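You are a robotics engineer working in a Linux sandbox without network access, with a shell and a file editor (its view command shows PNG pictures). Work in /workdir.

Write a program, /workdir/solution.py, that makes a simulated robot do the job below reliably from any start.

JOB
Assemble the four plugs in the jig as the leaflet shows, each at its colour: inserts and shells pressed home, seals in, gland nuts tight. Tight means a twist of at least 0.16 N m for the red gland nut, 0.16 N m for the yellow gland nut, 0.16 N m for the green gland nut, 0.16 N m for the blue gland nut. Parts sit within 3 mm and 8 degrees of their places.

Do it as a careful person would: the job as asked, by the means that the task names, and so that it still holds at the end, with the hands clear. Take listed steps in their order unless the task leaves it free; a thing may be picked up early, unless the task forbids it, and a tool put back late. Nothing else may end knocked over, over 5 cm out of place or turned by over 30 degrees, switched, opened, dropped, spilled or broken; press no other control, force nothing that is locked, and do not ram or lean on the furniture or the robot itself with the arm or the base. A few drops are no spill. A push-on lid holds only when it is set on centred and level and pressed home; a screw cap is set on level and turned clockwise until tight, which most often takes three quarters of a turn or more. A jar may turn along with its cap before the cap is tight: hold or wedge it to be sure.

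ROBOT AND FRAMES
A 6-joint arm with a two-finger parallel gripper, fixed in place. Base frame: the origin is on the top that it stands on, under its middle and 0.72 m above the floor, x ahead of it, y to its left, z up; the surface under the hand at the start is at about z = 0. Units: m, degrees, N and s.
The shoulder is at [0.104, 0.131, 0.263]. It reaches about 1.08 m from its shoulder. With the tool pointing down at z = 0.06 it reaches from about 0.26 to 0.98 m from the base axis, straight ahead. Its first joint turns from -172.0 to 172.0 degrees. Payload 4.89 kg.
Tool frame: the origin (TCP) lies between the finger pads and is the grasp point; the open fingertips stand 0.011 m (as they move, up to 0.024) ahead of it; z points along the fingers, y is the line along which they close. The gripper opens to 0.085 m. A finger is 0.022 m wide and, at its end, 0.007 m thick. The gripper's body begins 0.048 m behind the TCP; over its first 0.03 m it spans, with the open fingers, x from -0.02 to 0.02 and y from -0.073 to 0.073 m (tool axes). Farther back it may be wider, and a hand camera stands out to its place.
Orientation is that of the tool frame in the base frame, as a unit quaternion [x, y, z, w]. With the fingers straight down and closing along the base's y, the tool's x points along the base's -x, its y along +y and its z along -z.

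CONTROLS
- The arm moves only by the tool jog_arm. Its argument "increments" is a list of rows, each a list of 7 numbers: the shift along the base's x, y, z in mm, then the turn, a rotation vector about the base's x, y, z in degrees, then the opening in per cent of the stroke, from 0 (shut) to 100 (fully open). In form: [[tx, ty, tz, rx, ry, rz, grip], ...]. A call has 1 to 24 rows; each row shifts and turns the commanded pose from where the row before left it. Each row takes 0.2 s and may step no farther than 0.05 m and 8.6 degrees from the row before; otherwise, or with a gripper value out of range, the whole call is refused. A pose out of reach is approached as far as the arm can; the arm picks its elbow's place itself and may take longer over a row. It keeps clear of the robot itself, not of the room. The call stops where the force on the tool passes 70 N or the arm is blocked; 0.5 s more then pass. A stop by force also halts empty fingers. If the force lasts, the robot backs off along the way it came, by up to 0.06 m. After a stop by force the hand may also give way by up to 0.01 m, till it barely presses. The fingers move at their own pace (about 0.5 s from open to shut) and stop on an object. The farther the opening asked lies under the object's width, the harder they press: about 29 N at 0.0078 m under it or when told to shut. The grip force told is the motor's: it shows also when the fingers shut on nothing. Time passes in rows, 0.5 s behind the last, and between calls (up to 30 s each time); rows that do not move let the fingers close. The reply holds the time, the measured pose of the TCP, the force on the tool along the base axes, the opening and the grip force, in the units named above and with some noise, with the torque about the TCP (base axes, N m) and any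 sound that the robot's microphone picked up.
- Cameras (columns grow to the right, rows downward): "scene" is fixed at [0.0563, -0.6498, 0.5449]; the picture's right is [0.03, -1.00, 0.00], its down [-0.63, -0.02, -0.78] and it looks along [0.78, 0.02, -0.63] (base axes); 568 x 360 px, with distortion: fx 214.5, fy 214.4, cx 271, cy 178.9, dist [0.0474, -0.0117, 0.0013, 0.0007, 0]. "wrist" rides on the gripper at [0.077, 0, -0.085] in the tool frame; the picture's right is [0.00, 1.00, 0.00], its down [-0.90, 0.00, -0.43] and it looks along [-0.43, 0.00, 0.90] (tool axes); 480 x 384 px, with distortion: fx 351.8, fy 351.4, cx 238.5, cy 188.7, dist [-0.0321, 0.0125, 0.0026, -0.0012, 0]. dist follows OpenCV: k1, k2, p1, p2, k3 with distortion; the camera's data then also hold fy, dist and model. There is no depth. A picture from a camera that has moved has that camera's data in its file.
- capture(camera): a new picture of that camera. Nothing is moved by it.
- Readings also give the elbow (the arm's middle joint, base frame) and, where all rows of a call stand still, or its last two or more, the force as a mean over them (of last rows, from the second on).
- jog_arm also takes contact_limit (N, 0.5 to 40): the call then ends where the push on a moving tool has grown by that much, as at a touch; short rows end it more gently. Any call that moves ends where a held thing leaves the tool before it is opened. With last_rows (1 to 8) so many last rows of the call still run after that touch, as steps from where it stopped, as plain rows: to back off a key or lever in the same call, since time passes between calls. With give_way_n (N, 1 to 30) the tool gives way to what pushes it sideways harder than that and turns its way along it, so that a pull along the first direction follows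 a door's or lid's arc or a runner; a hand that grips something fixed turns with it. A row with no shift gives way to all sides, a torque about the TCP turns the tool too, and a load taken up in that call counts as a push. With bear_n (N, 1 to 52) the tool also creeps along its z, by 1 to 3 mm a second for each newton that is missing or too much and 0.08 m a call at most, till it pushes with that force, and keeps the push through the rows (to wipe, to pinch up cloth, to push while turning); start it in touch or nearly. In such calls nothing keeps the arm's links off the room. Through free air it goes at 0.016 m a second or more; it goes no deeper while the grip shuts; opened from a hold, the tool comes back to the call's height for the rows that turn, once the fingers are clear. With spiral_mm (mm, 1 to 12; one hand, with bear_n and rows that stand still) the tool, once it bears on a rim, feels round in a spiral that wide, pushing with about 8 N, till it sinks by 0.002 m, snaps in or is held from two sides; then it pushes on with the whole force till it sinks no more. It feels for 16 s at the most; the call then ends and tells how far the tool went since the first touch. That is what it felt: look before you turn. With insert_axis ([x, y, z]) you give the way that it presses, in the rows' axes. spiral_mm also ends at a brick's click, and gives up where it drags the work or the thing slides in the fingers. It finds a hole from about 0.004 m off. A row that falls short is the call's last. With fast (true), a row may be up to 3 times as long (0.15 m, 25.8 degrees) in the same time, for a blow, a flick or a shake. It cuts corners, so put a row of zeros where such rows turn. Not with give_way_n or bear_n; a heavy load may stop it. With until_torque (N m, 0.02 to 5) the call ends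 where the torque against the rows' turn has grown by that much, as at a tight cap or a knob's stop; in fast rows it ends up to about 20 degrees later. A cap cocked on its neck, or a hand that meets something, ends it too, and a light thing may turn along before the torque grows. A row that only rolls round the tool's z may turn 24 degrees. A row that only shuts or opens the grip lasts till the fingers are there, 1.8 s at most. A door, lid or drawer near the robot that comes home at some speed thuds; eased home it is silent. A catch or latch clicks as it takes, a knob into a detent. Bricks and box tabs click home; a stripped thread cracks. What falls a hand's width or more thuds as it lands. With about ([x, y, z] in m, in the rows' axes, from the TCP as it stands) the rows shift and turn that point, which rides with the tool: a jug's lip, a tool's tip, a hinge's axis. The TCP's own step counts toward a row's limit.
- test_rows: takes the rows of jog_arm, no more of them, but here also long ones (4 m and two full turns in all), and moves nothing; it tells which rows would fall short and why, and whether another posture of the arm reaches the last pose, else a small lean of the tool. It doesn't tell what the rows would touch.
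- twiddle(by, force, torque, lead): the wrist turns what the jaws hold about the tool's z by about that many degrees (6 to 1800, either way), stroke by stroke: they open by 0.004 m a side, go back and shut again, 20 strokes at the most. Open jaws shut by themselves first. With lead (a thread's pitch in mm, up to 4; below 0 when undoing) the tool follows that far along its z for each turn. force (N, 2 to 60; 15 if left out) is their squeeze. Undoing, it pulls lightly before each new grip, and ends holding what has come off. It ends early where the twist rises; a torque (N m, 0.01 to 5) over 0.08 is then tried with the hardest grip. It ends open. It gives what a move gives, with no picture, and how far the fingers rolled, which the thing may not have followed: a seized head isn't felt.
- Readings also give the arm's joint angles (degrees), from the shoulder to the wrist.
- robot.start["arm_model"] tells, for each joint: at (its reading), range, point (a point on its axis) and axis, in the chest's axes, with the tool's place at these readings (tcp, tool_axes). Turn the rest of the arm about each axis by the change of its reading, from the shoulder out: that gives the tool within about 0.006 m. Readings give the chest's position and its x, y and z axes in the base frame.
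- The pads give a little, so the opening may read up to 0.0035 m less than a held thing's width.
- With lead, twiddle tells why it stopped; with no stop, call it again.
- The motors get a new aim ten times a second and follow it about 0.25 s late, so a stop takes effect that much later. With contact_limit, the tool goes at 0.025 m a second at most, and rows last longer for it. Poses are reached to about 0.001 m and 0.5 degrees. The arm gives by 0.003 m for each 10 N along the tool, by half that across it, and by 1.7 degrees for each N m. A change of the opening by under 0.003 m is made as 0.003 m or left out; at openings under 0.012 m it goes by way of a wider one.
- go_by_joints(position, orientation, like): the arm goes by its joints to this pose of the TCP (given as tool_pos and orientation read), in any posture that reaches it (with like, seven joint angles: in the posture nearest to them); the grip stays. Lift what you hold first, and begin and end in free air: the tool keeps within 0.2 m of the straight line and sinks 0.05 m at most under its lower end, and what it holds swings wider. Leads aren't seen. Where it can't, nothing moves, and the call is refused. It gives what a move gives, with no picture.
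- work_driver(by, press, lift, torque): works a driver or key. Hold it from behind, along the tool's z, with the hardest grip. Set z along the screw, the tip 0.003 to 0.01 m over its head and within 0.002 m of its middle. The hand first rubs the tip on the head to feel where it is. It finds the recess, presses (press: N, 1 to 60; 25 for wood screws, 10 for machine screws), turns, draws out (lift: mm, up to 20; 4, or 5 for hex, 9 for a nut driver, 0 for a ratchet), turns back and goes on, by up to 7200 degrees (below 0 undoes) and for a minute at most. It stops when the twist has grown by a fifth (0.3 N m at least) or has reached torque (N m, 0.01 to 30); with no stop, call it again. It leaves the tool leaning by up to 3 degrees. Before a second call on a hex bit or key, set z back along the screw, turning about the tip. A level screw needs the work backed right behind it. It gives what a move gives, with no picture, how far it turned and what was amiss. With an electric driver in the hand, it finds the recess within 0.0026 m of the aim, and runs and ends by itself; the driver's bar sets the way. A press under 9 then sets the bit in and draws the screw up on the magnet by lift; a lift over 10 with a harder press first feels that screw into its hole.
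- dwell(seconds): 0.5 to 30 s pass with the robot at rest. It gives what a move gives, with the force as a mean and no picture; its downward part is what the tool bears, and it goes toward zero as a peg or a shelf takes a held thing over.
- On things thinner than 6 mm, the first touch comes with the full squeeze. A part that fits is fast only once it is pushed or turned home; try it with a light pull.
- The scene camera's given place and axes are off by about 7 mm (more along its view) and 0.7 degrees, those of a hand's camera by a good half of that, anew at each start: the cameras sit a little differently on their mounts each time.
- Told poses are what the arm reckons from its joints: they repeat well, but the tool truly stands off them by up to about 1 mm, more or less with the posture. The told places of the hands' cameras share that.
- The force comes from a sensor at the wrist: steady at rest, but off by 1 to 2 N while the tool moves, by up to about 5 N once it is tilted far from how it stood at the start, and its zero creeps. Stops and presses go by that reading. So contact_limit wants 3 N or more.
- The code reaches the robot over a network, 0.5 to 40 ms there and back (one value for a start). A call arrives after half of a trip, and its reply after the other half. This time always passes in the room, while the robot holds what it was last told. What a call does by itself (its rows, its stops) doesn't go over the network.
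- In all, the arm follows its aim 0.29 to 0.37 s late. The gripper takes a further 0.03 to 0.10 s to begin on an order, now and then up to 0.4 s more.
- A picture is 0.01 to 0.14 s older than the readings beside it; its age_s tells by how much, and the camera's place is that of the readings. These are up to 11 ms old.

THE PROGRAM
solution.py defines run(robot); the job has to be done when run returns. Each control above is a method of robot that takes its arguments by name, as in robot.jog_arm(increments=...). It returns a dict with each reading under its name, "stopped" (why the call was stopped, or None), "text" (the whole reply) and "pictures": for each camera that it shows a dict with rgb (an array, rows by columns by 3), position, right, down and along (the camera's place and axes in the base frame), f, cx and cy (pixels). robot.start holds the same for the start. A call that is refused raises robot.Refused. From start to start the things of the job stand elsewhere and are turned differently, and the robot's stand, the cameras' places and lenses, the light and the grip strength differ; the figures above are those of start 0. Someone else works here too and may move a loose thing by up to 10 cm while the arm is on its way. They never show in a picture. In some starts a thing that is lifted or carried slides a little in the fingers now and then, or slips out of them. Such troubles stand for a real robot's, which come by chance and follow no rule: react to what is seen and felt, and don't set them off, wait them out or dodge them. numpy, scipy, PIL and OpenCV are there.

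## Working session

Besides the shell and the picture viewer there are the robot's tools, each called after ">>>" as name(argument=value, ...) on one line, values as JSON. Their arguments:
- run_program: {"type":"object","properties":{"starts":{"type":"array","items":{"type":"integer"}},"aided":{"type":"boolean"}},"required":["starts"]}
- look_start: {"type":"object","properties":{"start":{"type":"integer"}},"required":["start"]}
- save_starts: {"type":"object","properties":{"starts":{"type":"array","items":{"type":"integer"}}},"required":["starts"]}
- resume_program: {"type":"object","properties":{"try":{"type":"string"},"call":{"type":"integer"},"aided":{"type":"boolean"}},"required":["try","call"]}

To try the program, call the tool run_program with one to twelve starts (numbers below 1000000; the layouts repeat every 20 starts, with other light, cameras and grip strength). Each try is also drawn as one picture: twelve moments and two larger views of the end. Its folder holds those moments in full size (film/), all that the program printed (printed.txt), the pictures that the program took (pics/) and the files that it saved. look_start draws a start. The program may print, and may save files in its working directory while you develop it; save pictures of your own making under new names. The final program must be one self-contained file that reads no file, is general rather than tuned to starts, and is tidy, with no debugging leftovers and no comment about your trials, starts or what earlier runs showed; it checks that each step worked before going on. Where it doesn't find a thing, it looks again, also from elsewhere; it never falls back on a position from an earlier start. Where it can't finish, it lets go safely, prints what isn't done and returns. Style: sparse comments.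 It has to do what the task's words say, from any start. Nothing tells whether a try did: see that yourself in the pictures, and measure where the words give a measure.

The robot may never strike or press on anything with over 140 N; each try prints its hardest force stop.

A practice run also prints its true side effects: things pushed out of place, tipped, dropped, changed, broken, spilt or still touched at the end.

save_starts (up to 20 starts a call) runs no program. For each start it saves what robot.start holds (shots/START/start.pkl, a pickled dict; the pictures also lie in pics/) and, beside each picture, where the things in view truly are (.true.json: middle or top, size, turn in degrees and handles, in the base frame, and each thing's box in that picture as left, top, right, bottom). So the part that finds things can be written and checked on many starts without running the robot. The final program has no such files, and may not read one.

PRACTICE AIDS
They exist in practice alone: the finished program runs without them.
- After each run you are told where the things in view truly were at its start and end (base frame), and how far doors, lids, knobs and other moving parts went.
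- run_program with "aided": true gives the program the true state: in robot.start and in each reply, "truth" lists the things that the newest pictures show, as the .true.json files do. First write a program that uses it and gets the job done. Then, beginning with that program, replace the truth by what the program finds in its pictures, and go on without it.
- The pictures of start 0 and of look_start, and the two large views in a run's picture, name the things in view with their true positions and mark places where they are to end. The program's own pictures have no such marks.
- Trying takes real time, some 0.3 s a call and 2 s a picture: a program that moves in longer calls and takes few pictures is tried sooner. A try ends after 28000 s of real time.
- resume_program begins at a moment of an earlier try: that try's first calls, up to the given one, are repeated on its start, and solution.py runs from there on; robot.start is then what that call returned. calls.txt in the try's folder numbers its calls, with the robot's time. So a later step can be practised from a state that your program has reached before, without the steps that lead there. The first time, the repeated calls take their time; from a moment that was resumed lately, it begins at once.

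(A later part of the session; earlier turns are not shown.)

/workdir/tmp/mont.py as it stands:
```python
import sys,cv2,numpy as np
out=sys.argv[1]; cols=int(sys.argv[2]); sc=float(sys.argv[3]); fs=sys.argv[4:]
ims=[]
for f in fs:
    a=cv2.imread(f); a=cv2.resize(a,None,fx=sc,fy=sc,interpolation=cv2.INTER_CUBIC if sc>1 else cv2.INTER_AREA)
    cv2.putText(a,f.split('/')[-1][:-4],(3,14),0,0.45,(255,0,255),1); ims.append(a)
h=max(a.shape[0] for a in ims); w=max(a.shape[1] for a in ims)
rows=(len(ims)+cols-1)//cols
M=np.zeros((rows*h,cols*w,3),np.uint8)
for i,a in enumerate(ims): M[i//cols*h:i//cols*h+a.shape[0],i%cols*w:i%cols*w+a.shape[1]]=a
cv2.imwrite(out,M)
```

>>> run_program(starts=[230,231,232,233,234,235,236,237,238,239,240,241])

```text
start 230: the program ran to its end; ended at 1081 s after 875 calls; force stops 0; side effects: none; picture: runs/057_start230/film.png
truly, at the start (base frame, m): cord seal middle [0.424, -0.662, 0.009], turned -86.0 degrees; cord seal middle [0.298, -0.819, 0.009], turned -60.0 degrees; cord seal middle [0.427, -0.834, 0.009], turned -153.0 degrees; cord seal middle [0.343, -0.839, 0.009], turned 162.0 degrees; red pin insert middle [0.256, -0.294, 0.027], turned -84.0 degrees; red plug shell middle [0.229, -0.84, 0.022], turned -58.0 degrees; red gland nut middle [0.373, -0.356, 0.011], turned -110.0 degrees; yellow pin insert middle [0.327, -0.203, 0.022], turned -51.0 degrees; yellow plug shell middle [0.265, -0.913, 0.022], turned -82.0 degrees; yellow gland nut middle [0.382, -0.408, 0.011], turned -68.0 degrees; green pin insert middle [0.262, -0.359, 0.027], turned -84.0 degrees; green plug shell middle [0.149, -0.633, 0.022], turned -68.0 degrees; green gland nut middle [0.488, -0.286, 0.011], turned 149.0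 degrees; blue pin insert middle [0.196, -0.366, 0.027], turned -84.0 degrees; blue plug shell middle [0.355, -0.767, 0.022], turned -3.0 degrees; blue gland nut middle [0.425, -0.312, 0.011], turned -137.0 degrees
truly, at the end (base frame, m): cord seal middle [0.26, -0.459, 0.075], turned -87.0 degrees; cord seal middle [0.26, -0.533, 0.076], turned -10.0 degrees; cord seal middle [0.26, -0.681, 0.076], turned 162.0 degrees; cord seal middle [0.26, -0.607, 0.076], turned 146.0 degrees; red plug shell middle [0.26, -0.459, 0.052], turned -104.0 degrees; red gland nut middle [0.26, -0.459, 0.077], turned -145.0 degrees; yellow pin insert middle [0.26, -0.533, 0.029], turned -90.0 degrees; yellow plug shell middle [0.26, -0.533, 0.053], turned -48.0 degrees; yellow gland nut middle [0.26, -0.533, 0.077], turned -143.0 degrees; green pin insert middle [0.26, -0.607, 0.029], turned -89.0 degrees; green plug shell middle [0.26, -0.607, 0.053], turned -38.0 degrees; green gland nut middle [0.26, -0.607, 0.077], turned 92.0 degrees; blue plug shell middle [0.26, -0.681, 0.053], turned 12.0 degrees; blue gland nut middle [0.26, -0.681, 0.077], turned 98.0 degrees; plug leaflet middle [0.558, -0.58, 0.133], turned -88.0 degrees; slotted block middle [0.226, -0.33, 0.012], turned -84.0 degrees
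Trouble: the yellow shell has moved.
Trouble: the yellow shell is not where it was.
Trouble: the arm was stopped on its way: stopped in row 8: the held thing left the tool; the commanded pose is now the measured one.
red plug: assembled
yellow plug: assembled
green plug: assembled
blue plug: assembled

start 231: the program ran to its end; ended at 1300 s after 1071 calls; force stops 0; side effects: none; picture: runs/057_start231/film.png
truly, at the start (base frame, m): cord seal middle [0.423, -0.305, 0.009], turned 7.0 degrees; cord seal middle [0.286, -0.372, 0.009], turned 5.0 degrees; cord seal middle [0.206, -0.379, 0.009], turned -86.0 degrees; cord seal middle [0.201, -0.463, 0.009], turned -8.0 degrees; red pin insert middle [0.785, -0.311, 0.018], turned -172.0 degrees; red plug shell middle [0.162, -0.146, 0.022], turned -84.0 degrees; red gland nut middle [0.841, -0.42, 0.011], turned -33.0 degrees; yellow pin insert middle [0.88, -0.143, 0.022], turned -101.0 degrees; yellow plug shell middle [0.166, -0.281, 0.022], turned -82.0 degrees; yellow gland nut middle [0.719, -0.292, 0.011], turned -146.0 degrees; green pin insert middle [0.626, -0.297, 0.022], turned -152.0 degrees; green plug shell middle [0.368, -0.11, 0.022], turned -48.0 degrees; green gland nut middle [0.677, -0.352, 0.011], turned 97.0 degrees; blue pin insert middle [0.678, -0.136, 0.027], turned -170.0 degrees; blue plug shell middle [0.274, -0.23, 0.022], turned -89.0 degrees; blue gland nut middle [0.868, -0.288, 0.011], turned -60.0 degrees
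truly, at the end (base frame, m): cord seal middle [0.591, -0.21, 0.075], turned 48.0 degrees; cord seal middle [0.369, -0.21, 0.076], turned -89.0 degrees; cord seal middle [0.517, -0.21, 0.075], turned 17.0 degrees; cord seal middle [0.443, -0.21, 0.076], turned -5.0 degrees; red plug shell middle [0.591, -0.21, 0.052], turned -10.0 degrees; red gland nut middle [0.591, -0.21, 0.077], turned -20.0 degrees; yellow pin insert middle [0.517, -0.21, 0.029], turned 179.0 degrees; yellow plug shell middle [0.517, -0.21, 0.052], turned -53.0 degrees; yellow gland nut middle [0.517, -0.21, 0.077], turned 149.0 degrees; green pin insert middle [0.443, -0.21, 0.029], turned -180.0 degrees; green plug shell middle [0.443, -0.21, 0.053], turned -18.0 degrees; green gland nut middle [0.443, -0.21, 0.077], turned 84.0 degrees; blue plug shell middle [0.369, -0.21, 0.053], turned 159.0 degrees; blue gland nut middle [0.369, -0.21, 0.077], turned 40.0 degrees; plug leaflet middle [0.481, -0.515, 0.133], turned 175.0 degrees; slotted block middle [0.717, -0.162, 0.012], turned -170.0 degrees
Trouble: the fingers did not close on the seal.
Trouble: the fingers met something on the way to the seal.
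red plug: assembled
yellow plug: assembled
green plug: assembled
blue plug: assembled

start 232: the program ran to its end; ended at 852 s after 709 calls; force stops 0; side effects: none; picture: runs/057_start232/film.png
truly, at the start (base frame, m): cord seal middle [0.311, -0.774, 0.009], turned -173.0 degrees; cord seal middle [0.385, -0.721, 0.009], turned -152.0 degrees; cord seal middle [0.422, -0.782, 0.009], turned -56.0 degrees; cord seal middle [0.292, -0.982, 0.009], turned 34.0 degrees; red pin insert middle [0.274, -0.223, 0.027], turned -89.0 degrees; red plug shell middle [0.16, -0.811, 0.022], turned -54.0 degrees; red gland nut middle [0.318, -0.357, 0.011], turned -61.0 degrees; yellow pin insert middle [0.208, -0.202, 0.028], turned 94.0 degrees; yellow plug shell middle [0.254, -0.93, 0.022], turned -116.0 degrees; yellow gland nut middle [0.405, -0.425, 0.011], turned -88.0 degrees; green pin insert middle [0.274, -0.289, 0.027], turned -89.0 degrees; green plug shell middle [0.163, -0.714, 0.022], turned -36.0 degrees; green gland nut middle [0.416, -0.338, 0.011], turned -100.0 degrees; blue pin insert middle [0.229, -0.37, 0.022], turned 47.0 degrees; blue plug shell middle [0.335, -0.825, 0.022], turned -85.0 degrees; blue gland nut middle [0.508, -0.293, 0.011], turned 88.0 degrees
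truly, at the end (base frame, m): cord seal middle [0.26, -0.606, 0.075], turned -158.0 degrees; cord seal middle [0.261, -0.458, 0.075], turned -160.0 degrees; cord seal middle [0.26, -0.68, 0.075], turned -86.0 degrees; cord seal middle [0.292, -0.982, 0.009], turned 34.0 degrees; red pin insert middle [0.26, -0.459, 0.029], turned -90.0 degrees; red plug shell middle [0.261, -0.459, 0.052], turned -54.0 degrees; red gland nut middle [0.261, -0.459, 0.076], turned -96.0 degrees; yellow pin insert middle [0.208, -0.202, 0.028], turned 94.0 degrees; yellow plug shell middle [0.254, -0.93, 0.022], turned -116.0 degrees; yellow gland nut middle [0.405, -0.425, 0.011], turned -88.0 degrees; green pin insert middle [0.26, -0.607, 0.029], turned -89.0 degrees; green plug shell middle [0.26, -0.607, 0.052], turned -20.0 degrees; green gland nut middle [0.26, -0.607, 0.077], turned 156.0 degrees; blue plug shell middle [0.26, -0.681, 0.052], turned -100.0 degrees; blue gland nut middle [0.26, -0.681, 0.077], turned 9.0 degrees; plug leaflet middle [0.557, -0.553, 0.133], turned -92.0 degrees
Trouble: the yellow insert is wedged in the block.
Trouble: the yellow insert is wedged in the block.
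Trouble: the yellow insert is wedged in the block.
Trouble: the yellow insert is wedged in the block.
Trouble: the yellow insert is wedged in the block.
Trouble: the yellow insert is wedged in the block.
Trouble: the yellow insert is wedged in the block.
Trouble: the yellow insert is wedged in the block.
red plug: assembled
yellow plug: not done: insert, shell, seal, gland nut
green plug: assembled
blue plug: assembled

start 233: the program ran to its end; ended at 1078 s after 892 calls; force stops 0; side effects: none; picture: runs/057_start233/film.png
truly, at the start (base frame, m): cord seal middle [0.3, -0.782, 0.009], turned -152.0 degrees; cord seal middle [0.418, -0.846, 0.009], turned 168.0 degrees; cord seal middle [0.346, -0.837, 0.009], turned 119.0 degrees; red pin insert middle [0.318, -0.272, 0.027], turned -90.0 degrees; red plug shell middle [0.149, -0.798, 0.022], turned 119.0 degrees; red gland nut middle [0.437, -0.3, 0.011], turned -63.0 degrees; yellow pin insert middle [0.104, -0.342, 0.022], turned -12.0 degrees; yellow plug shell middle [0.263, -0.895, 0.022], turned 85.0 degrees; yellow gland nut middle [0.391, -0.429, 0.011], turned 100.0 degrees; green pin insert middle [0.313, -0.405, 0.018], turned 138.0 degrees; green plug shell middle [0.246, -0.784, 0.022], turned -70.0 degrees; green gland nut middle [0.411, -0.368, 0.011], turned -21.0 degrees; blue pin insert middle [0.252, -0.338, 0.027], turned -90.0 degrees; blue plug shell middle [0.376, -0.774, 0.022], turned -10.0 degrees; blue gland nut middle [0.565, -0.28, 0.011], turned 150.0 degrees; plug leaflet middle [0.568, -0.581, 0.133], turned -90.0 degrees
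truly, at the end (base frame, m): cord seal middle [0.26, -0.459, 0.076], turned -111.0 degrees; cord seal middle [0.261, -0.607, 0.076], turned -163.0 degrees; cord seal middle [0.26, -0.533, 0.075], turned 70.0 degrees; cord seal middle [0.261, -0.681, 0.075], turned 102.0 degrees; red plug shell middle [0.26, -0.459, 0.053], turned 89.0 degrees; red gland nut middle [0.26, -0.459, 0.077], turned -156.0 degrees; yellow pin insert middle [0.26, -0.533, 0.029], turned 89.0 degrees; yellow plug shell middle [0.26, -0.533, 0.053], turned 104.0 degrees; yellow gland nut middle [0.26, -0.533, 0.077], turned 24.0 degrees; green plug shell middle [0.26, -0.607, 0.053], turned -84.0 degrees; green gland nut middle [0.26, -0.607, 0.077], turned -93.0 degrees; blue plug shell middle [0.26, -0.681, 0.052], turned -15.0 degrees; blue gland nut middle [0.26, -0.681, 0.076], turned 95.0 degrees; plug leaflet middle [0.568, -0.581, 0.133], turned -90.0 degrees; slotted block middle [0.285, -0.305, 0.012], turned -90.0 degrees
red plug: assembled
yellow plug: assembled
green plug: assembled
blue plug: assembled

start 234: the program ran to its end; ended at 1363 s after 1063 calls; force stops 0; side effects: none; picture: runs/057_start234/film.png
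truly, at the start (base frame, m): red pin insert middle [0.336, -0.277, 0.022], turned 117.0 degrees; red plug shell middle [0.268, -0.963, 0.022], turned -20.0 degrees; red gland nut middle [0.422, -0.27, 0.011], turned 162.0 degrees; yellow pin insert middle [0.188, -0.284, 0.027], turned -95.0 degrees; yellow plug shell middle [0.432, -0.833, 0.022], turned 94.0 degrees; yellow gland nut middle [0.36, -0.42, 0.011], turned -42.0 degrees; green pin insert middle [0.248, -0.356, 0.027], turned -95.0 degrees; green plug shell middle [0.15, -0.697, 0.022], turned -97.0 degrees; green gland nut middle [0.418, -0.411, 0.011], turned -4.0 degrees; blue pin insert middle [0.182, -0.35, 0.027], turned -95.0 degrees; blue plug shell middle [0.225, -0.815, 0.022], turned -64.0 degrees; blue gland nut middle [0.457, -0.217, 0.011], turned -79.0 degrees; slotted block middle [0.218, -0.32, 0.012], turned -95.0 degrees
truly, at the end (base frame, m): cord seal middle [0.26, -0.681, 0.075], turned -138.0 degrees; cord seal middle [0.26, -0.459, 0.075], turned -55.0 degrees; cord seal middle [0.261, -0.533, 0.075], turned 120.0 degrees; cord seal middle [0.26, -0.607, 0.075], turned 8.0 degrees; red plug shell middle [0.26, -0.459, 0.052], turned 41.0 degrees; red gland nut middle [0.26, -0.459, 0.077], turned 66.0 degrees; yellow pin insert middle [0.26, -0.533, 0.029], turned -91.0 degrees; yellow plug shell middle [0.26, -0.533, 0.052], turned 75.0 degrees; yellow gland nut middle [0.26, -0.533, 0.077], turned -102.0 degrees; green pin insert middle [0.26, -0.607, 0.029], turned -90.0 degrees; green plug shell middle [0.26, -0.607, 0.052], turned -97.0 degrees; green gland nut middle [0.26, -0.607, 0.076], turned -83.0 degrees; blue plug shell middle [0.26, -0.681, 0.052], turned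 -64.0 degrees; blue gland nut middle [0.26, -0.681, 0.077], turned -89.0 degrees; plug leaflet middle [0.562, -0.555, 0.133], turned -92.0 degrees; slotted block middle [0.218, -0.32, 0.012], turned -95.0 degrees
truly, parts that move: brown mailer left inner wall turns from 90 (shut) to 0 (open) degrees: 0 at the start, 0 to 0 on the way, 0 at the end; brown mailer left lid wing turns from 90 (shut) to 0 (open) degrees: 0 at the start, 0 to 0 on the way, 0 at the end; brown mailer left wall top turns from 90 (shut) to 0 (open) degrees: 0 at the start, 0 to 0 on the way, 0 at the end
Trouble: could not lift the seal.
Trouble: could not lift the green gland nut.
red plug: assembled
yellow plug: assembled
green plug: assembled
blue plug: assembled

start 235: the program ran to its end; ended at 1224 s after 996 calls; force stops 0; side effects: none; picture: runs/057_start235/film.png
truly, at the start (base frame, m): cord seal middle [0.8, -0.259, 0.009], turned 69.0 degrees; cord seal middle [0.849, -0.462, 0.009], turned -179.0 degrees; cord seal middle [0.916, -0.508, 0.009], turned -174.0 degrees; cord seal middle [1.008, -0.424, 0.009], turned -172.0 degrees; red pin insert middle [0.515, 0.028, 0.022], turned 25.0 degrees; red plug shell middle [0.896, -0.581, 0.022], turned 79.0 degrees; red gland nut middle [0.578, 0.003, 0.011], turned -171.0 degrees; yellow pin insert middle [0.341, -0.184, 0.027], turned -101.0 degrees; yellow plug shell middle [0.79, -0.519, 0.022], turned -66.0 degrees; yellow gland nut middle [0.573, -0.112, 0.011], turned -18.0 degrees; green pin insert middle [0.456, -0.127, 0.027], turned -14.0 degrees; green plug shell middle [0.589, -0.454, 0.022], turned -137.0 degrees; green gland nut middle [0.719, -0.02, 0.011], turned 109.0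 degrees; blue pin insert middle [0.502, -0.227, 0.019], turned -27.0 degrees; blue plug shell middle [0.826, -0.416, 0.022], turned -121.0 degrees; blue gland nut middle [0.498, -0.048, 0.011], turned 74.0 degrees
truly, at the end (base frame, m): cord seal middle [0.579, -0.211, 0.075], turned 51.0 degrees; cord seal middle [0.631, -0.263, 0.075], turned 135.0 degrees; cord seal middle [0.684, -0.316, 0.076], turned 140.0 degrees; cord seal middle [0.736, -0.369, 0.075], turned 159.0 degrees; red plug shell middle [0.579, -0.211, 0.052], turned 109.0 degrees; red gland nut middle [0.579, -0.211, 0.077], turned 161.0 degrees; yellow pin insert middle [0.631, -0.264, 0.029], turned -45.0 degrees; yellow plug shell middle [0.631, -0.264, 0.052], turned -51.0 degrees; yellow gland nut middle [0.631, -0.264, 0.077], turned -76.0 degrees; green pin insert middle [0.684, -0.316, 0.029], turned -46.0 degrees; green plug shell middle [0.684, -0.316, 0.053], turned -137.0 degrees; green gland nut middle [0.684, -0.316, 0.077], turned 8.0 degrees; blue plug shell middle [0.736, -0.368, 0.052], turned -95.0 degrees; blue gland nut middle [0.736, -0.368, 0.077], turned 93.0 degrees; plug leaflet middle [0.96, -0.175, 0.133], turned -45.0 degrees; slotted block middle [0.417, -0.151, 0.012], turned -13.0 degrees
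Trouble: the blue shell is not where it was.
red plug: assembled
yellow plug: assembled
green plug: assembled
blue plug: assembled

start 236: the program ran to its end; ended at 1179 s after 944 calls; force stops 0; side effects: none; picture: runs/057_start236/film.png
truly, at the start (base frame, m): cord seal middle [0.887, -0.32, 0.009], turned 133.0 degrees; cord seal middle [0.835, -0.31, 0.009], turned 12.0 degrees; cord seal middle [0.967, -0.427, 0.009], turned 170.0 degrees; cord seal middle [0.916, -0.421, 0.009], turned -130.0 degrees; red pin insert middle [0.38, -0.02, 0.022], turned 17.0 degrees; red plug shell middle [0.611, -0.564, 0.022], turned 118.0 degrees; red gland nut middle [0.718, 0.105, 0.011], turned 19.0 degrees; yellow pin insert middle [0.422, -0.115, 0.027], turned -38.0 degrees; yellow plug shell middle [0.897, -0.475, 0.022], turned -174.0 degrees; yellow gland nut middle [0.594, -0.082, 0.011], turned -53.0 degrees; green pin insert middle [0.514, -0.103, 0.027], turned -38.0 degrees; green plug shell middle [0.802, -0.458, 0.022], turned -159.0 degrees; green gland nut middle [0.637, 0.006, 0.011], turned 157.0 degrees; blue pin insert middle [0.474, -0.155, 0.027], turned -38.0 degrees; blue plug shell middle [0.835, -0.372, 0.022], turned 45.0 degrees; blue gland nut middle [0.502, 0.064, 0.011], turned 179.0 degrees
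truly, at the end (base frame, m): cord seal middle [0.631, -0.263, 0.075], turned 87.0 degrees; cord seal middle [0.579, -0.211, 0.076], turned -35.0 degrees; cord seal middle [0.736, -0.368, 0.075], turned 157.0 degrees; cord seal middle [0.684, -0.316, 0.076], turned -160.0 degrees; red plug shell middle [0.579, -0.211, 0.053], turned 88.0 degrees; red gland nut middle [0.579, -0.211, 0.077], turned -75.0 degrees; yellow pin insert middle [0.631, -0.264, 0.029], turned -45.0 degrees; yellow plug shell middle [0.631, -0.264, 0.052], turned 82.0 degrees; yellow gland nut middle [0.631, -0.264, 0.077], turned -71.0 degrees; green pin insert middle [0.684, -0.316, 0.029], turned -45.0 degrees; green plug shell middle [0.684, -0.316, 0.053], turned -128.0 degrees; green gland nut middle [0.684, -0.316, 0.077], turned 53.0 degrees; blue plug shell middle [0.736, -0.368, 0.052], turned 30.0 degrees; blue gland nut middle [0.736, -0.368, 0.077], turned 154.0 degrees; plug leaflet middle [0.903, -0.101, 0.133], turned -46.0 degrees; slotted block middle [0.468, -0.109, 0.012], turned -38.0 degrees
Trouble: the fingers did not close on the seal.
Trouble: the seal is not where it was.
red plug: assembled
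yellow plug: assembled
green plug: assembled
blue plug: assembled

start 237: the program ran to its end; ended at 1270 s after 1038 calls; force stops 0; side effects: none; picture: runs/057_start237/film.png
truly, at the start (base frame, m): red pin insert middle [0.376, -0.095, 0.027], turned -13.0 degrees; red plug shell middle [0.694, -0.568, 0.022], turned -137.0 degrees; red gland nut middle [0.672, 0.049, 0.011], turned -137.0 degrees; yellow pin insert middle [0.361, -0.16, 0.027], turned -13.0 degrees; yellow plug shell middle [0.896, -0.474, 0.022], turned -76.0 degrees; yellow gland nut middle [0.616, -0.066, 0.011], turned -142.0 degrees; green pin insert middle [0.44, -0.11, 0.027], turned -13.0 degrees; green plug shell middle [0.815, -0.426, 0.022], turned 70.0 degrees; green gland nut middle [0.546, -0.065, 0.011], turned -149.0 degrees; blue pin insert middle [0.426, -0.174, 0.027], turned -13.0 degrees; blue plug shell middle [0.836, -0.346, 0.022], turned -61.0 degrees; blue gland nut middle [0.58, 0.113, 0.011], turned 107.0 degrees; black lead middle [0.356, 0.11, 0.003]; grey lead middle [0.424, 0.178, 0.003]; black lead connector middle [0.299, 0.204, 0.007], turned 45.0 degrees; black lead plug middle [0.261, 0.169, 0.008], turned 45.0 degrees
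truly, at the end (base frame, m): cord seal middle [0.632, -0.264, 0.075], turned 167.0 degrees; cord seal middle [0.58, -0.211, 0.075], turned 114.0 degrees; cord seal middle [0.684, -0.316, 0.076], turned -47.0 degrees; cord seal middle [0.736, -0.369, 0.075], turned -1.0 degrees; red plug shell middle [0.579, -0.211, 0.052], turned -167.0 degrees; red gland nut middle [0.579, -0.211, 0.076], turned 133.0 degrees; yellow pin insert middle [0.631, -0.264, 0.029], turned -45.0 degrees; yellow plug shell middle [0.631, -0.264, 0.052], turned 155.0 degrees; yellow gland nut middle [0.631, -0.264, 0.077], turned 140.0 degrees; green pin insert middle [0.684, -0.316, 0.029], turned -45.0 degrees; green plug shell middle [0.684, -0.316, 0.053], turned 9.0 degrees; green gland nut middle [0.684, -0.316, 0.077], turned 123.0 degrees; blue plug shell middle [0.736, -0.368, 0.052], turned -46.0 degrees; blue gland nut middle [0.736, -0.368, 0.077], turned 81.0 degrees; plug leaflet middle [0.913, -0.113, 0.133], turned -41.0 degrees; slotted block middle [0.401, -0.135, 0.012], turned -13.0 degrees
truly, parts that move: brown mailer left inner wall turns from 90 (shut) to 0 (open) degrees: 0 at the start, 0 to 0 on the way, 0 at the end
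red plug: assembled
yellow plug: assembled
green plug: assembled
blue plug: assembled

start 238: the program ran to its end; ended at 1285 s after 1008 calls; force stops 0; side effects: none; picture: runs/057_start238/film.png
truly, at the start (base frame, m): cord seal middle [0.352, -0.643, 0.009], turned 98.0 degrees; cord seal middle [0.314, -0.66, 0.009], turned -55.0 degrees; cord seal middle [0.433, -0.773, 0.009], turned 42.0 degrees; cord seal middle [0.334, -0.818, 0.009], turned -143.0 degrees; red pin insert middle [0.309, -0.205, 0.027], turned -104.0 degrees; red plug shell middle [0.264, -0.91, 0.022], turned -103.0 degrees; red gland nut middle [0.5, -0.221, 0.011], turned -162.0 degrees; yellow pin insert middle [0.245, -0.189, 0.027], turned -104.0 degrees; yellow plug shell middle [0.249, -0.773, 0.022], turned -46.0 degrees; yellow gland nut middle [0.416, -0.312, 0.011], turned -90.0 degrees; green pin insert middle [0.293, -0.269, 0.027], turned -104.0 degrees; green plug shell middle [0.198, -0.664, 0.022], turned -59.0 degrees; green gland nut middle [0.414, -0.261, 0.011], turned 43.0 degrees; blue pin insert middle [0.161, -0.331, 0.019], turned 163.0 degrees; blue plug shell middle [0.406, -0.66, 0.022], turned -29.0 degrees; blue gland nut middle [0.402, -0.09, 0.011], turned 174.0 degrees
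truly, at the end (base frame, m): cord seal middle [0.26, -0.359, 0.075], turned 143.0 degrees; cord seal middle [0.259, -0.433, 0.075], turned -62.0 degrees; cord seal middle [0.26, -0.507, 0.076], turned -22.0 degrees; cord seal middle [0.26, -0.581, 0.076], turned 173.0 degrees; red plug shell middle [0.26, -0.359, 0.053], turned -180.0 degrees; red gland nut middle [0.26, -0.359, 0.077], turned 96.0 degrees; yellow pin insert middle [0.26, -0.433, 0.029], turned -90.0 degrees; yellow plug shell middle [0.26, -0.433, 0.052], turned -77.0 degrees; yellow gland nut middle [0.26, -0.433, 0.077], turned 147.0 degrees; green pin insert middle [0.26, -0.507, 0.029], turned -90.0 degrees; green plug shell middle [0.26, -0.507, 0.053], turned 0.0 degrees; green gland nut middle [0.26, -0.507, 0.077], turned -63.0 degrees; blue plug shell middle [0.26, -0.581, 0.053], turned -60.0 degrees; blue gland nut middle [0.26, -0.581, 0.077], turned 174.0 degrees; plug leaflet middle [0.554, -0.481, 0.133], turned -90.0 degrees; slotted block middle [0.269, -0.229, 0.012], turned -104.0 degrees
red plug: assembled
yellow plug: assembled
green plug: assembled
blue plug: assembled

start 239: the program ran to its end; ended at 1232 s after 983 calls; force stops 0; side effects: none; picture: runs/057_start239/film.png
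truly, at the start (base frame, m): cord seal middle [0.46, -0.887, 0.009], turned -142.0 degrees; cord seal middle [0.243, -0.904, 0.009], turned -155.0 degrees; red pin insert middle [0.176, -0.286, 0.022], turned -6.0 degrees; red plug shell middle [0.196, -0.977, 0.022], turned -45.0 degrees; red gland nut middle [0.494, -0.289, 0.011], turned -51.0 degrees; yellow pin insert middle [0.248, -0.264, 0.027], turned -88.0 degrees; yellow plug shell middle [0.387, -0.875, 0.022], turned -91.0 degrees; yellow gland nut middle [0.4, -0.425, 0.011], turned 60.0 degrees; green pin insert middle [0.316, -0.328, 0.027], turned -88.0 degrees; green plug shell middle [0.248, -0.791, 0.022], turned 128.0 degrees; green gland nut middle [0.324, -0.409, 0.011], turned -79.0 degrees; blue pin insert middle [0.249, -0.391, 0.022], turned 120.0 degrees; blue plug shell middle [0.374, -0.802, 0.022], turned -32.0 degrees; blue gland nut middle [0.387, -0.206, 0.011], turned -117.0 degrees; slotted block middle [0.282, -0.296, 0.012], turned -88.0 degrees; grey lead middle [0.425, -0.074, 0.003]
truly, at the end (base frame, m): cord seal middle [0.26, -0.459, 0.076], turned -14.0 degrees; cord seal middle [0.261, -0.533, 0.076], turned 1.0 degrees; cord seal middle [0.261, -0.681, 0.075], turned 175.0 degrees; cord seal middle [0.26, -0.607, 0.075], turned 173.0 degrees; red plug shell middle [0.26, -0.459, 0.053], turned 30.0 degrees; red gland nut middle [0.26, -0.459, 0.077], turned -141.0 degrees; yellow pin insert middle [0.26, -0.533, 0.029], turned -90.0 degrees; yellow plug shell middle [0.26, -0.533, 0.053], turned -31.0 degrees; yellow gland nut middle [0.26, -0.533, 0.077], turned -30.0 degrees; green pin insert middle [0.26, -0.607, 0.029], turned -90.0 degrees; green plug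 shell middle [0.26, -0.607, 0.052], turned 98.0 degrees; green gland nut middle [0.26, -0.607, 0.077], turned -93.0 degrees; blue plug shell middle [0.26, -0.681, 0.052], turned -61.0 degrees; blue gland nut middle [0.26, -0.681, 0.077], turned -173.0 degrees; plug leaflet middle [0.557, -0.56, 0.133], turned -91.0 degrees; slotted block middle [0.282, -0.296, 0.012], turned -88.0 degrees
truly, parts that move: brown mailer left inner wall turns from 90 (shut) to 0 (open) degrees: 0 at the start, 0 to 0 on the way, 0 at the end
Trouble: the blue shell has moved.
Trouble: the blue shell is not where it was.
red plug: assembled
yellow plug: assembled
green plug: assembled
blue plug: assembled

start 240: the program ran to its end; ended at 1254 s after 1024 calls; force stops 0; side effects: none; picture: runs/057_start240/film.png
truly, at the start (base frame, m): cord seal middle [0.838, -0.253, 0.009], turned -131.0 degrees; cord seal middle [0.917, -0.315, 0.009], turned 80.0 degrees; cord seal middle [0.83, -0.384, 0.009], turned 130.0 degrees; cord seal middle [0.869, -0.375, 0.009], turned -60.0 degrees; red pin insert middle [0.418, -0.058, 0.022], turned -82.0 degrees; red plug shell middle [0.803, -0.563, 0.022], turned 108.0 degrees; red gland nut middle [0.494, 0.03, 0.011], turned 43.0 degrees; yellow pin insert middle [0.409, -0.248, 0.027], turned -7.0 degrees; yellow plug shell middle [0.975, -0.437, 0.022], turned -49.0 degrees; yellow gland nut middle [0.637, -0.04, 0.011], turned -178.0 degrees; green pin insert middle [0.483, -0.19, 0.027], turned -7.0 degrees; green plug shell middle [0.695, -0.454, 0.022], turned 45.0 degrees; green gland nut middle [0.539, -0.106, 0.011], turned 154.0 degrees; blue pin insert middle [0.475, -0.256, 0.027], turned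 -7.0 degrees; blue plug shell middle [0.826, -0.306, 0.022], turned -145.0 degrees; blue gland nut middle [0.6, 0.09, 0.011], turned -105.0 degrees
truly, at the end (base frame, m): cord seal middle [0.578, -0.211, 0.075], turned 169.0 degrees; cord seal middle [0.736, -0.368, 0.075], turned 89.0 degrees; cord seal middle [0.631, -0.263, 0.075], turned 8.0 degrees; cord seal middle [0.683, -0.316, 0.075], turned -92.0 degrees; red plug shell middle [0.578, -0.212, 0.052], turned 61.0 degrees; red gland nut middle [0.578, -0.212, 0.076], turned -3.0 degrees; yellow pin insert middle [0.631, -0.264, 0.029], turned -45.0 degrees; yellow plug shell middle [0.631, -0.264, 0.052], turned -77.0 degrees; yellow gland nut middle [0.631, -0.264, 0.076], turned 22.0 degrees; green pin insert middle [0.684, -0.316, 0.029], turned -46.0 degrees; green plug shell middle [0.683, -0.316, 0.052], turned 45.0 degrees; green gland nut middle [0.683, -0.316, 0.076], turned 129.0 degrees; blue plug shell middle [0.736, -0.368, 0.052], turned -145.0 degrees; blue gland nut middle [0.736, -0.368, 0.076], turned 127.0 degrees; plug leaflet middle [0.872, -0.077, 0.133], turned -44.0 degrees; slotted block middle [0.446, -0.219, 0.012], turned -7.0 degrees
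Trouble: the red insert has moved.
Trouble: the red insert is not where it was.
red plug: assembled
yellow plug: assembled
green plug: assembled
blue plug: assembled

start 241: the program ran to its end; ended at 1378 s after 1053 calls; force stops 0; side effects: none; picture: runs/057_start241/film.png
truly, at the start (base frame, m): cord seal middle [0.258, -0.25, 0.009], turned 133.0 degrees; red pin insert middle [0.867, -0.281, 0.019], turned -94.0 degrees; red plug shell middle [0.272, -0.111, 0.022], turned -31.0 degrees; red gland nut middle [0.807, -0.452, 0.011], turned 77.0 degrees; yellow pin insert middle [0.855, -0.131, 0.022], turned -135.0 degrees; yellow plug shell middle [0.144, -0.308, 0.022], turned -95.0 degrees; yellow gland nut middle [0.649, -0.307, 0.011], turned 153.0 degrees; green pin insert middle [0.708, -0.302, 0.026], turned -175.0 degrees; green plug shell middle [0.213, -0.196, 0.022], turned -165.0 degrees; green gland nut middle [0.772, -0.355, 0.011], turned -82.0 degrees; blue pin insert middle [0.656, -0.17, 0.022], turned -14.0 degrees; blue plug shell middle [0.264, -0.394, 0.022], turned -177.0 degrees; blue gland nut middle [0.836, -0.351, 0.011], turned 107.0 degrees; slotted block middle [0.745, -0.235, 0.012], turned 180.0 degrees
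truly, at the end (base frame, m): cord seal middle [0.591, -0.209, 0.075], turned -126.0 degrees; cord seal middle [0.517, -0.21, 0.075], turned 131.0 degrees; cord seal middle [0.369, -0.21, 0.075], turned 22.0 degrees; cord seal middle [0.443, -0.21, 0.075], turned 35.0 degrees; red plug shell middle [0.591, -0.21, 0.052], turned -60.0 degrees; red gland nut middle [0.591, -0.21, 0.077], turned 1.0 degrees; yellow pin insert middle [0.517, -0.21, 0.029], turned 180.0 degrees; yellow plug shell middle [0.517, -0.21, 0.052], turned -65.0 degrees; yellow gland nut middle [0.517, -0.21, 0.077], turned 133.0 degrees; green pin insert middle [0.443, -0.21, 0.029], turned -180.0 degrees; green plug shell middle [0.443, -0.21, 0.052], turned -45.0 degrees; green gland nut middle [0.443, -0.21, 0.077], turned -177.0 degrees; blue plug shell middle [0.369, -0.21, 0.052], turned -161.0 degrees; blue gland nut middle [0.369, -0.21, 0.077], turned 15.0 degrees; plug leaflet middle [0.542, -0.499, 0.133], turned -180.0 degrees; slotted block middle [0.745, -0.235, 0.012], turned 180.0 degrees
truly, parts that move: brown mailer left lid wing turns from 90 (shut) to 0 (open) degrees: 0 at the start, 0 to 0 on the way, 0 at the end
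red plug: assembled
yellow plug: assembled
green plug: assembled
blue plug: assembled
```

```bash
cd /workdir; ls tmp/src_wedge tmp/exp0*.py; cat tmp/src_wedge/85_wedged.py; cat tmp/exp052.py; cat exp.py; ls -d runs/*start12 runs/*start32 runs/*start52
```

```text
tmp/exp026.py
tmp/exp047.py
tmp/exp048.py
tmp/exp052.py

tmp/src_wedge:
10_head.py
15_hand.py
20_view.py
30_jig.py
40_parts.py
45_fit.py
50_bench.py
60_arm.py
70_stock.py
75_grasp.py
80_handling.py
85_wedged.py
90_job.py


# ---------------------------------------------------------------- freeing a wedged insert

BLOCK_RIM = (rot_z([0, 90, 180, 270]) @ grid([BLOCK_HALF], np.linspace(-BLOCK_HALF, BLOCK_HALF, 12), [3 - BLOCK_HEIGHT / 2]).T).transpose(0, 2, 1).reshape(-1, 3)
SLOT_MIDDLE = 33.0
BACKING_FORCE, WIGGLE, PIN_DEPTH = 7.0, 5.5, 20.0


class Corkscrew:
    """Backs the block against the jig, twists the insert out of it, sets it into its slot, and brings the block back."""

    def __init__(self, handler, part):
        self.handler, self.arm, self.bench, self.part = handler, handler.arm, handler.bench, part
        self.home = self.bench.block
        self.in_block = self.home.inverse() @ part.pose

    def berths(self):
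        """Places where a face of the block far from the insert meets a side of the jig: (block pose, direction into the jig)."""
        jig = self.bench.jig
        for side, quarter in itertools.product(range(4), range(4)):
            (inward, across, _), (depth, span) = (jig.R @ rot_z(90 * side)).T, np.roll(JIG_HALF, side)
            R = jig.R @ rot_z(90 * quarter)
            offset = R @ self.in_block.p
            for along in np.arange(-span, span + 1, span / round(span / 12)) if offset @ inward < -20 else ():
                centre = jig.p - (depth + BLOCK_HALF) * inward + (along - offset @ across) * across
                yield Pose(R, np.r_[centre[:2], self.home.p[2]]), inward

    def plan(self, tool):
        """The shortest free way to a berth, as poses of the block."""
        bench, grasp, options = self.bench, self.home.inverse() @ tool, []
        bench.carved[bench.covered(bench.boxes()[1:], 20)] = 0
        bench.put_block(None)
        for berth, inward in self.berths():
            way = straight(self.home, berth.shifted(-10 * inward), 10, 4)
            free = bench.clearance(np.array([pose.to_world(BLOCK_RIM) for pose in way[1:]]), self.part).min(initial=9)
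            if free > 0 and bench.room(*stack([pose @ grasp for pose in way + [berth]]), hand_points(INSERT.width), self.part).min() > 0:
                options.append((len(way) - min(free, 9), [self.home] + way, berth, inward))
        bench.put_block(self.home)
        for _, way, berth, inward in sorted(options, key=first)[:5]:
            if self.arm.can_follow([pose @ grasp for pose in way + [berth]]):
                return way, berth, inward
        raise Trouble(f"the {self.part} is wedged in the block, which has no free way to the jig")

    def twist_out(self, inward, rest):
        """The pins slide while they are twisted to and fro, and the block's weight then draws them out."""
        arm, pilot = self.arm, self.handler.pilot
        start, advance = arm.aim, 0.0
        pivot = start.to_world(pilot.in_hand.p)
        middle = wrap(bearing(inward) - bearing(start.R @ pilot.in_hand.R[:, 0]), 90)
        for rise in np.minimum(np.arange(1, 80), PIN_DEPTH + 3):
            advance += np.clip((BACKING_FORCE + (arm.load - rest)[:3] @ inward) / 8, -1, 1)
            if advance > 5 or not self.handler.is_holding():
                break
            turns = rot_z(middle + WIGGLE * np.array([1, 1, 0, -1, -1, 0] * 4))
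            arm.follow([Pose(R @ start.R, pivot + R @ (start.p - pivot) + advance * inward + rise * UP) for R in turns])
        return Pose(arm.aim.R, pivot - arm.aim.R @ pilot.in_hand.p)

    def free(self, tool):
        arm, handler = self.arm, self.handler
        way, berth, inward = self.plan(tool)
        handler.close_on(self.part, tool)
        grasp, rest = self.home.inverse() @ arm.aim, arm.load
        if not arm.follow([pose @ grasp for pose in way[1:]], contact_limit=8) or arm.line(arm.aim.shifted(25 * inward), 2, contact_limit=4):
            raise Trouble("the block did not come up against the jig")
        self.bench.put_block(berth)
        low = self.twist_out(inward, rest)
        into_slot = np.r_[SLOT_MIDDLE * np.sign(self.in_block.p[:2]) - self.in_block.p[:2], 0]
        for offset in SEARCH:
            arm.line(low.shifted(berth.R @ into_slot + offset + (PIN_DEPTH + 4) * UP), 10)
            if arm.lift(-PIN_DEPTH, 2, contact_limit=3):
                break
            arm.lift(5)
        else:
            raise Trouble(f"the {self.part} does not go into its slot")
        grasp = berth.inverse() @ arm.aim
        arm.follow([pose @ grasp for pose in way[::-1]], contact_limit=8)
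        self.bench.put_block(self.home)
        handler.let_go(SAFE_HEIGHT)
import sys; sys.path.insert(0,'/workdir')
from lib import *
from dev import *
def run(robot):
    spy=Spy(robot)
    st=dict(robot.start); st['pictures']=spy.capture(camera='wrist')['pictures']; spy.start=st
    arm=Arm(spy); rest=np.zeros(4)
    def truth(tag):
        r=spy.capture(camera='wrist'); T={t['name']:t for t in r['truth']}; t=T.get('yellow pin insert'); b=T.get('slotted block')
        cv2.imwrite(f'e_{spy.n:03d}.jpg',r['pictures']['wrist']['rgb'][:,:,::-1])
        load=arm.load-rest; c=np.array(t['centre'])*1000
        tw=load[3]-np.cross(c-arm.pose.p,load[:3])[2]/1000
        say('TRUTH',spy.n,tag,c,t['yaw'],t['tilt'],'block',b and (np.array(b['centre'])*1000,b['yaw'],b['tilt']),'F',load[:3],'tw %.2f'%tw,'gap',round(arm.gap,1)); return t
    t=truth('start'); c=np.array(t['centre'])*1000
    R1=rot_z(355)@TOOL_DOWN@rot_y(22)
    contact=np.array([0,0,fingertip(31)-3.2]); tool=Pose(R1,c+9*UP-R1@contact)
    arm.asked_gap=42
    arm.follow(swing(arm.aim,tool.shifted(30*UP))); arm.anchor(); arm.line(tool,10,contact_limit=5); rest=arm.load
    arm.set_gap(20); truth('gripped')
    arm.lift(2); truth('lifted')
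    home=Pose(rot_z(1),[241,-256,12]); berth=Pose(rot_z(0),[271,-360,12]); inward=np.array([0,-1.,0])
    grasp=home.inverse()@arm.aim; inh=arm.aim.to_local(c+2*UP)
    mid=Pose(rot_z(0),[241,-345,12])
    way=straight(home,mid,10,4)+straight(mid,berth.shifted(-10*inward),10,4)
    assert arm.can_follow([p@grasp for p in way])
    arm.follow([p@grasp for p in way],contact_limit=15); truth('near'); rest=arm.load*[1,1,0,1]+rest*[0,0,1,0]
    arm.line(arm.aim.shifted(25*inward),2,contact_limit=8); truth('touch')
    start=arm.aim; pivot=start.to_world(inh); advance=0
    def pose(psi,rise):
        R=rot_z(psi); return Pose(R@start.R,pivot+R@(start.p-pivot)+advance*inward+rise*UP)
    for k in range(100):
        rise=min(2+0.35*k,22)
        advance+=np.clip((7+(arm.load-rest)[:3]@inward)/8,-1,1)
        if advance>7: break
        arm.follow([pose(-1.5+7*s,rise) for s in [0,-1,-1,0,1,1]*4])
        if k%4==0 or advance>3.5: truth(f'rise {rise:.1f} adv {advance:.1f}')
    arm.follow([pose(-1.5,rise+5)]*2); truth('end')
from base import *
np.set_printoptions(precision=1,suppress=True,linewidth=160)
LOG=open('log.txt','w')
def say(*a): print(*a,file=LOG,flush=True)
def tip(w): return (24.3-57.15+np.sqrt(57.15**2-((w-11)/2)**2))/1000
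class A2(Arm):
    def __init__(s,robot,grip=100):
        super().__init__(robot); s.cp=s.p.copy(); s.cR=s.R; s.grip=grip; s.log=[]
    def jog(s,rows,**k):
        p0=s.cp.copy()
        r=super().jog(rows,**k)
        for x in rows: s.cp=s.cp+np.array(x[:3])/1000; s.cR=Rot.from_rotvec(x[3:6],degrees=True)*s.cR
        if r['stopped'] or 'bear_n' in k: s.cp=s.p.copy(); s.cR=s.R
        return r
    def move(s,p,R=None,grip=None,step=0.04,**k):
        if grip is not None: s.grip=grip
        R=s.cR if R is None else R
        d=np.array(p)-s.cp; w=(R*s.cR.inv()).as_rotvec(degrees=True)
        n=int(max(1,np.ceil(np.linalg.norm(d)/step),np.ceil(np.linalg.norm(w)/8)))
        rows=[list(d*1000/n)+list(w/n)+[s.grip]]*n
        for i in range(0,n,24):
            r=s.jog(rows[i:i+24],**k)
            if r['stopped']: break
        return r
    def rel(s,dz,**k): return s.move(s.cp+[0,0,dz/1000],**k)
    def hold(s,n=2,grip=None,**k):
        if grip is not None: s.grip=grip
        return s.jog([[0,0,0,0,0,0,s.grip]]*n,**k)
    def show(s,tag):
        r=s.last; std=('time','tool_pos','orientation','force','wrist_torque','opening','grasp_force','joint angles','elbow','joints allow','chest','mean force')
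        ex=[l for l in r['text'].split('\n') if not l.startswith(std)]
        say(tag,s.p*1000,np.round((s.R*Rdown(0).inv()).as_rotvec(degrees=True),1),'F',r['force'],'T',r['wrist_torque'],'op',round(r['opening']*1000,1),r['grasp_force'],'|',' / '.join(ex)[:260])
    def pic(s,tag,names=()):
        r={**s.last,**s.r.capture(camera='wrist')}; r['tag']=tag; s.log.append(r); pickle.dump(s.log,open('log.pkl','wb'))
        cv2.imwrite(f'p{len(s.log):02d}_{tag}.png',r['pictures']['wrist']['rgb'][:,:,::-1])
        for t in r.get('truth',[]):
            if any(n in t['name'] for n in names) and 'box' in t: say('   truth',t['name'],t['centre'],t['yaw'],t['tilt'],t['foot_top_z'])
        return r
runs/014_start12
runs/020_start12
runs/021_start12
runs/022_start12
runs/023_start12
runs/024_start12
runs/027_start12
runs/028_start12
runs/032_start32
runs/045_start12
runs/046_start12
runs/047_start12
runs/048_start12
runs/049_start12
runs/049_start32
runs/050_start12
runs/051_start12
runs/052_start12ls: cannot access 'runs/*start52': No such file or directory
```

```bash
cd /workdir && grep TRUTH runs/052_start12/log.txt | cut -c1-170 | head -40; echo; grep TRUTH runs/048_start12/log.txt | cut -c1-170 | head -50; ls runs/052_start12 runs/048_start12| head -60
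```

```text
TRUTH 2 start [ 208. -202.   28.] 93.0 0 block None F [-0.3 -0.3  1.4] tw -0.04 gap 43.5
TRUTH 8 gripped [ 208. -201.   28.] 93.0 1 block None F [-0.1 -0.5 -0.5] tw -0.03 gap 30.8
TRUTH 10 lifted [ 208. -201.   29.] 93.0 1 block None F [ 0.5  0.5 -2.7] tw 0.01 gap 30.8
TRUTH 13 near [ 239. -294.   29.] 92.0 1 block None F [ 0.3  0.  -2.8] tw -0.02 gap 30.8
TRUTH 15 touch [ 239. -306.   29.] 92.0 2 block None F [ 0.3  1.4 -1.5] tw 0.00 gap 30.8
TRUTH 17 rise 2.0 adv 0.7 [ 239. -305.   31.] 99.0 1 block None F [-2.2  5.7 -1.3] tw -0.29 gap 30.5
TRUTH 22 rise 3.4 adv 1.4 [ 237. -306.   32.] 97.0 3 block None F [-2.2  6.5 -1.6] tw -0.29 gap 30.5
TRUTH 27 rise 4.8 adv 1.7 [ 237. -306.   33.] 97.0 3 block None F [-2.4  6.1 -1.5] tw -0.36 gap 30.5
TRUTH 32 rise 6.2 adv 1.7 [ 237. -306.   34.] 97.0 3 block None F [-1.9  6.8 -1.5] tw -0.28 gap 30.5
TRUTH 37 rise 7.6 adv 1.8 [ 236. -306.   35.] 97.0 3 block None F [-2.5  7.1 -1.6] tw -0.30 gap 30.5
TRUTH 42 rise 9.0 adv 1.9 [ 236. -306.   36.] 97.0 4 block None F [-2.4  7.1 -0.6] tw -0.34 gap 30.5
TRUTH 47 rise 10.4 adv 1.9 [ 236. -306.   37.] 98.0 5 block None F [-0.9  7.3 -1.9] tw -0.22 gap 30.5
TRUTH 52 rise 11.8 adv 1.7 [ 236. -306.   38.] 98.0 5 block None F [-2.   6.  -1.2] tw -0.26 gap 30.5
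TRUTH 57 rise 13.2 adv 1.8 [ 236. -306.   39.] 98.0 6 block None F [-2.   6.9 -1.2] tw -0.28 gap 30.5
TRUTH 62 rise 14.6 adv 2.1 [ 236. -306.   40.] 97.0 7 block None F [-2.9  7.4 -0.7] tw -0.32 gap 30.5
TRUTH 67 rise 16.0 adv 1.9 [ 236. -306.   41.] 98.0 7 block None F [-2.2  7.2 -0.9] tw -0.26 gap 30.5
TRUTH 72 rise 17.4 adv 1.9 [ 235. -306.   42.] 98.0 7 block None F [-1.4  8.2 -1. ] tw -0.23 gap 30.5
TRUTH 77 rise 18.8 adv 2.1 [ 236. -306.   44.] 98.0 8 block None F [-2.4  6.4 -1.6] tw -0.31 gap 30.5
TRUTH 82 rise 20.2 adv 2.4 [ 235. -307.   45.] 98.0 9 block None F [-2.3  6.7 -0.7] tw -0.33 gap 30.5
TRUTH 87 rise 21.6 adv 2.3 [ 235. -306.   45.] 98.0 10 block None F [-2.2  6.4 -0.8] tw -0.27 gap 30.5
TRUTH 92 rise 22.0 adv 2.1 [ 235. -306.   46.] 98.0 8 block None F [-1.4  8.4 -0.3] tw -0.23 gap 30.5
TRUTH 97 rise 22.0 adv 2.1 [ 229. -307.   40.] 88.0 5 block None F [-0.6  7.1 -0.4] tw 0.00 gap 25.1
TRUTH 102 rise 22.0 adv 3.7 [ 227. -305.   36.] 87.0 3 block None F [-0.2  0.3  0. ] tw 0.04 gap 18.9
TRUTH 104 rise 22.0 adv 4.6 [ 227. -305.   36.] 87.0 3 block None F [-0.1  0.2  0. ] tw 0.01 gap 18.9
TRUTH 106 rise 22.0 adv 5.4 [ 227. -305.   36.] 87.0 3 block None F [-0.3  0.4 -0.2] tw 0.04 gap 18.9
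TRUTH 108 rise 22.0 adv 6.3 [ 227. -305.   36.] 87.0 3 block None F [-0.1  0.3  0.1] tw 0.05 gap 18.9
TRUTH 110 end [ 227. -305.   36.] 87.0 3 block None F [-0.2  0.4 -0.1] tw 0.04 gap 18.9

runs/048_start12:
calls.txt
e_004.jpg
e_009.jpg
e_011.jpg
e_013.jpg
e_015.jpg
e_017.jpg
e_019.jpg
e_021.jpg
e_023.jpg
e_025.jpg
e_027.jpg
e_029.jpg
e_031.jpg
e_033.jpg
e_035.jpg
e_037.jpg
e_039.jpg
e_041.jpg
e_043.jpg
e_047.jpg
film
film.png
log.txt
pics
printed.txt
shots.pkl
solution.py

runs/052_start12:
calls.txt
e_002.jpg
e_008.jpg
e_010.jpg
e_013.jpg
e_015.jpg
e_017.jpg
e_022.jpg
e_027.jpg
e_032.jpg
e_037.jpg
e_042.jpg
e_047.jpg
e_052.jpg
e_057.jpg
e_062.jpg
e_067.jpg
e_072.jpg
e_077.jpg
e_082.jpg
e_087.jpg
e_092.jpg
e_097.jpg
e_102.jpg
e_104.jpg
e_106.jpg
e_108.jpg
e_110.jpg
film
```

>>> look_start(start=12)

```text
time: 0.0
tool_pos: [0.4839, -0.1916, 0.2988]
orientation: [-0.001, 1.0, -0.001, 0.0]
force: [0.0, 0.0, 0.0]
wrist_torque: [0.0, 0.0, 0.0]
opening: 0.0853
grasp_force: 0.0
joint angles: [-41.1, -2.5, 0.0, 114.5, 112.1, 90.0, -41.1]
elbow: [0.051, 0.017, 0.6881]
chest position: [0.0, -0.0, 0.2631]
chest axes: [[1.0, 0.0004, 0.0], [-0.0004, 1.0, 0.0], [0.0, 0.0, 1.0]]
pictures: runs/058_start12/pics/000_scene.png, runs/058_start12/pics/000_wrist.png
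```

```bash
cd /workdir && python tmp/mont.py tmp/m.png 3 1.0 runs/052_start12/e_002.jpg runs/052_start12/e_010.jpg runs/052_start12/e_062.jpg runs/052_start12/e_092.jpg runs/052_start12/e_110.jpg runs/058_start12/pics/000_wrist.png; grep -i "truth" runs/048_start12/log.txt | cut -c1-200 | head -30; cat tmp/exp048.py
```

```text
import sys; sys.path.insert(0,'/workdir')
from lib import *
from dev import *
def run(robot):
    spy=Spy(robot)
    st=dict(robot.start); st['pictures']=spy.capture(camera='wrist')['pictures']; spy.start=st
    arm=Arm(spy); arm.asked_gap=22; rest=np.zeros(4)
    def truth(tag):
        r=spy.capture(camera='wrist'); T={t['name']:t for t in r['truth']}; t=T.get('yellow pin insert'); b=T.get('green pin insert')
        cv2.imwrite(f'e_{spy.n:03d}.jpg',r['pictures']['wrist']['rgb'][:,:,::-1])
        load=arm.load-rest; c=np.array(t['centre'])*1000
        tw=load[3]-np.cross(c-arm.pose.p,load[:3])[2]/1000
        print(tag,c,t['yaw'],t['tilt'],'block',b and b['yaw'],'rel',b and wrap(t['yaw']-b['yaw'],180),'F',load[:3],'tw %.2f'%tw,'gap',round(arm.gap,1)); return t
    arm.set_gap(46); arm.lift(50,10)
    t=truth('start'); c=np.array(t['centre'])*1000
    R0=rot_z(299)@TOOL_DOWN; R1=R0@rot_y(16)
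    contact=np.array([0,0,fingertip(31)-4.2]); tool=Pose(R1,c+8*UP-R1@contact)
    arm.asked_gap=42
    arm.follow(swing(arm.aim,tool.shifted(40*UP))); arm.anchor(); arm.line(tool,10,contact_limit=5); rest=arm.load
    arm.set_gap(20); truth('gripped')
    def pose(psi,press): 
        R=rot_z(psi); return Pose(R@tool.R,c+R@(tool.p-c)-press/2.7*UP)
    for P in (14,):
        arm.follow([pose(0,P)]*2); truth('pressed')
        for psi in (3,6,9,12,9,6,3,0,-3,-6,-9,-12,-15,-9,-3,3):
            arm.follow([pose(psi,P)]*2); truth(f'psi {psi}')
    arm.follow([pose(0,0)]*2); arm.set_gap(46); arm.lift(40,10); truth('end')
```

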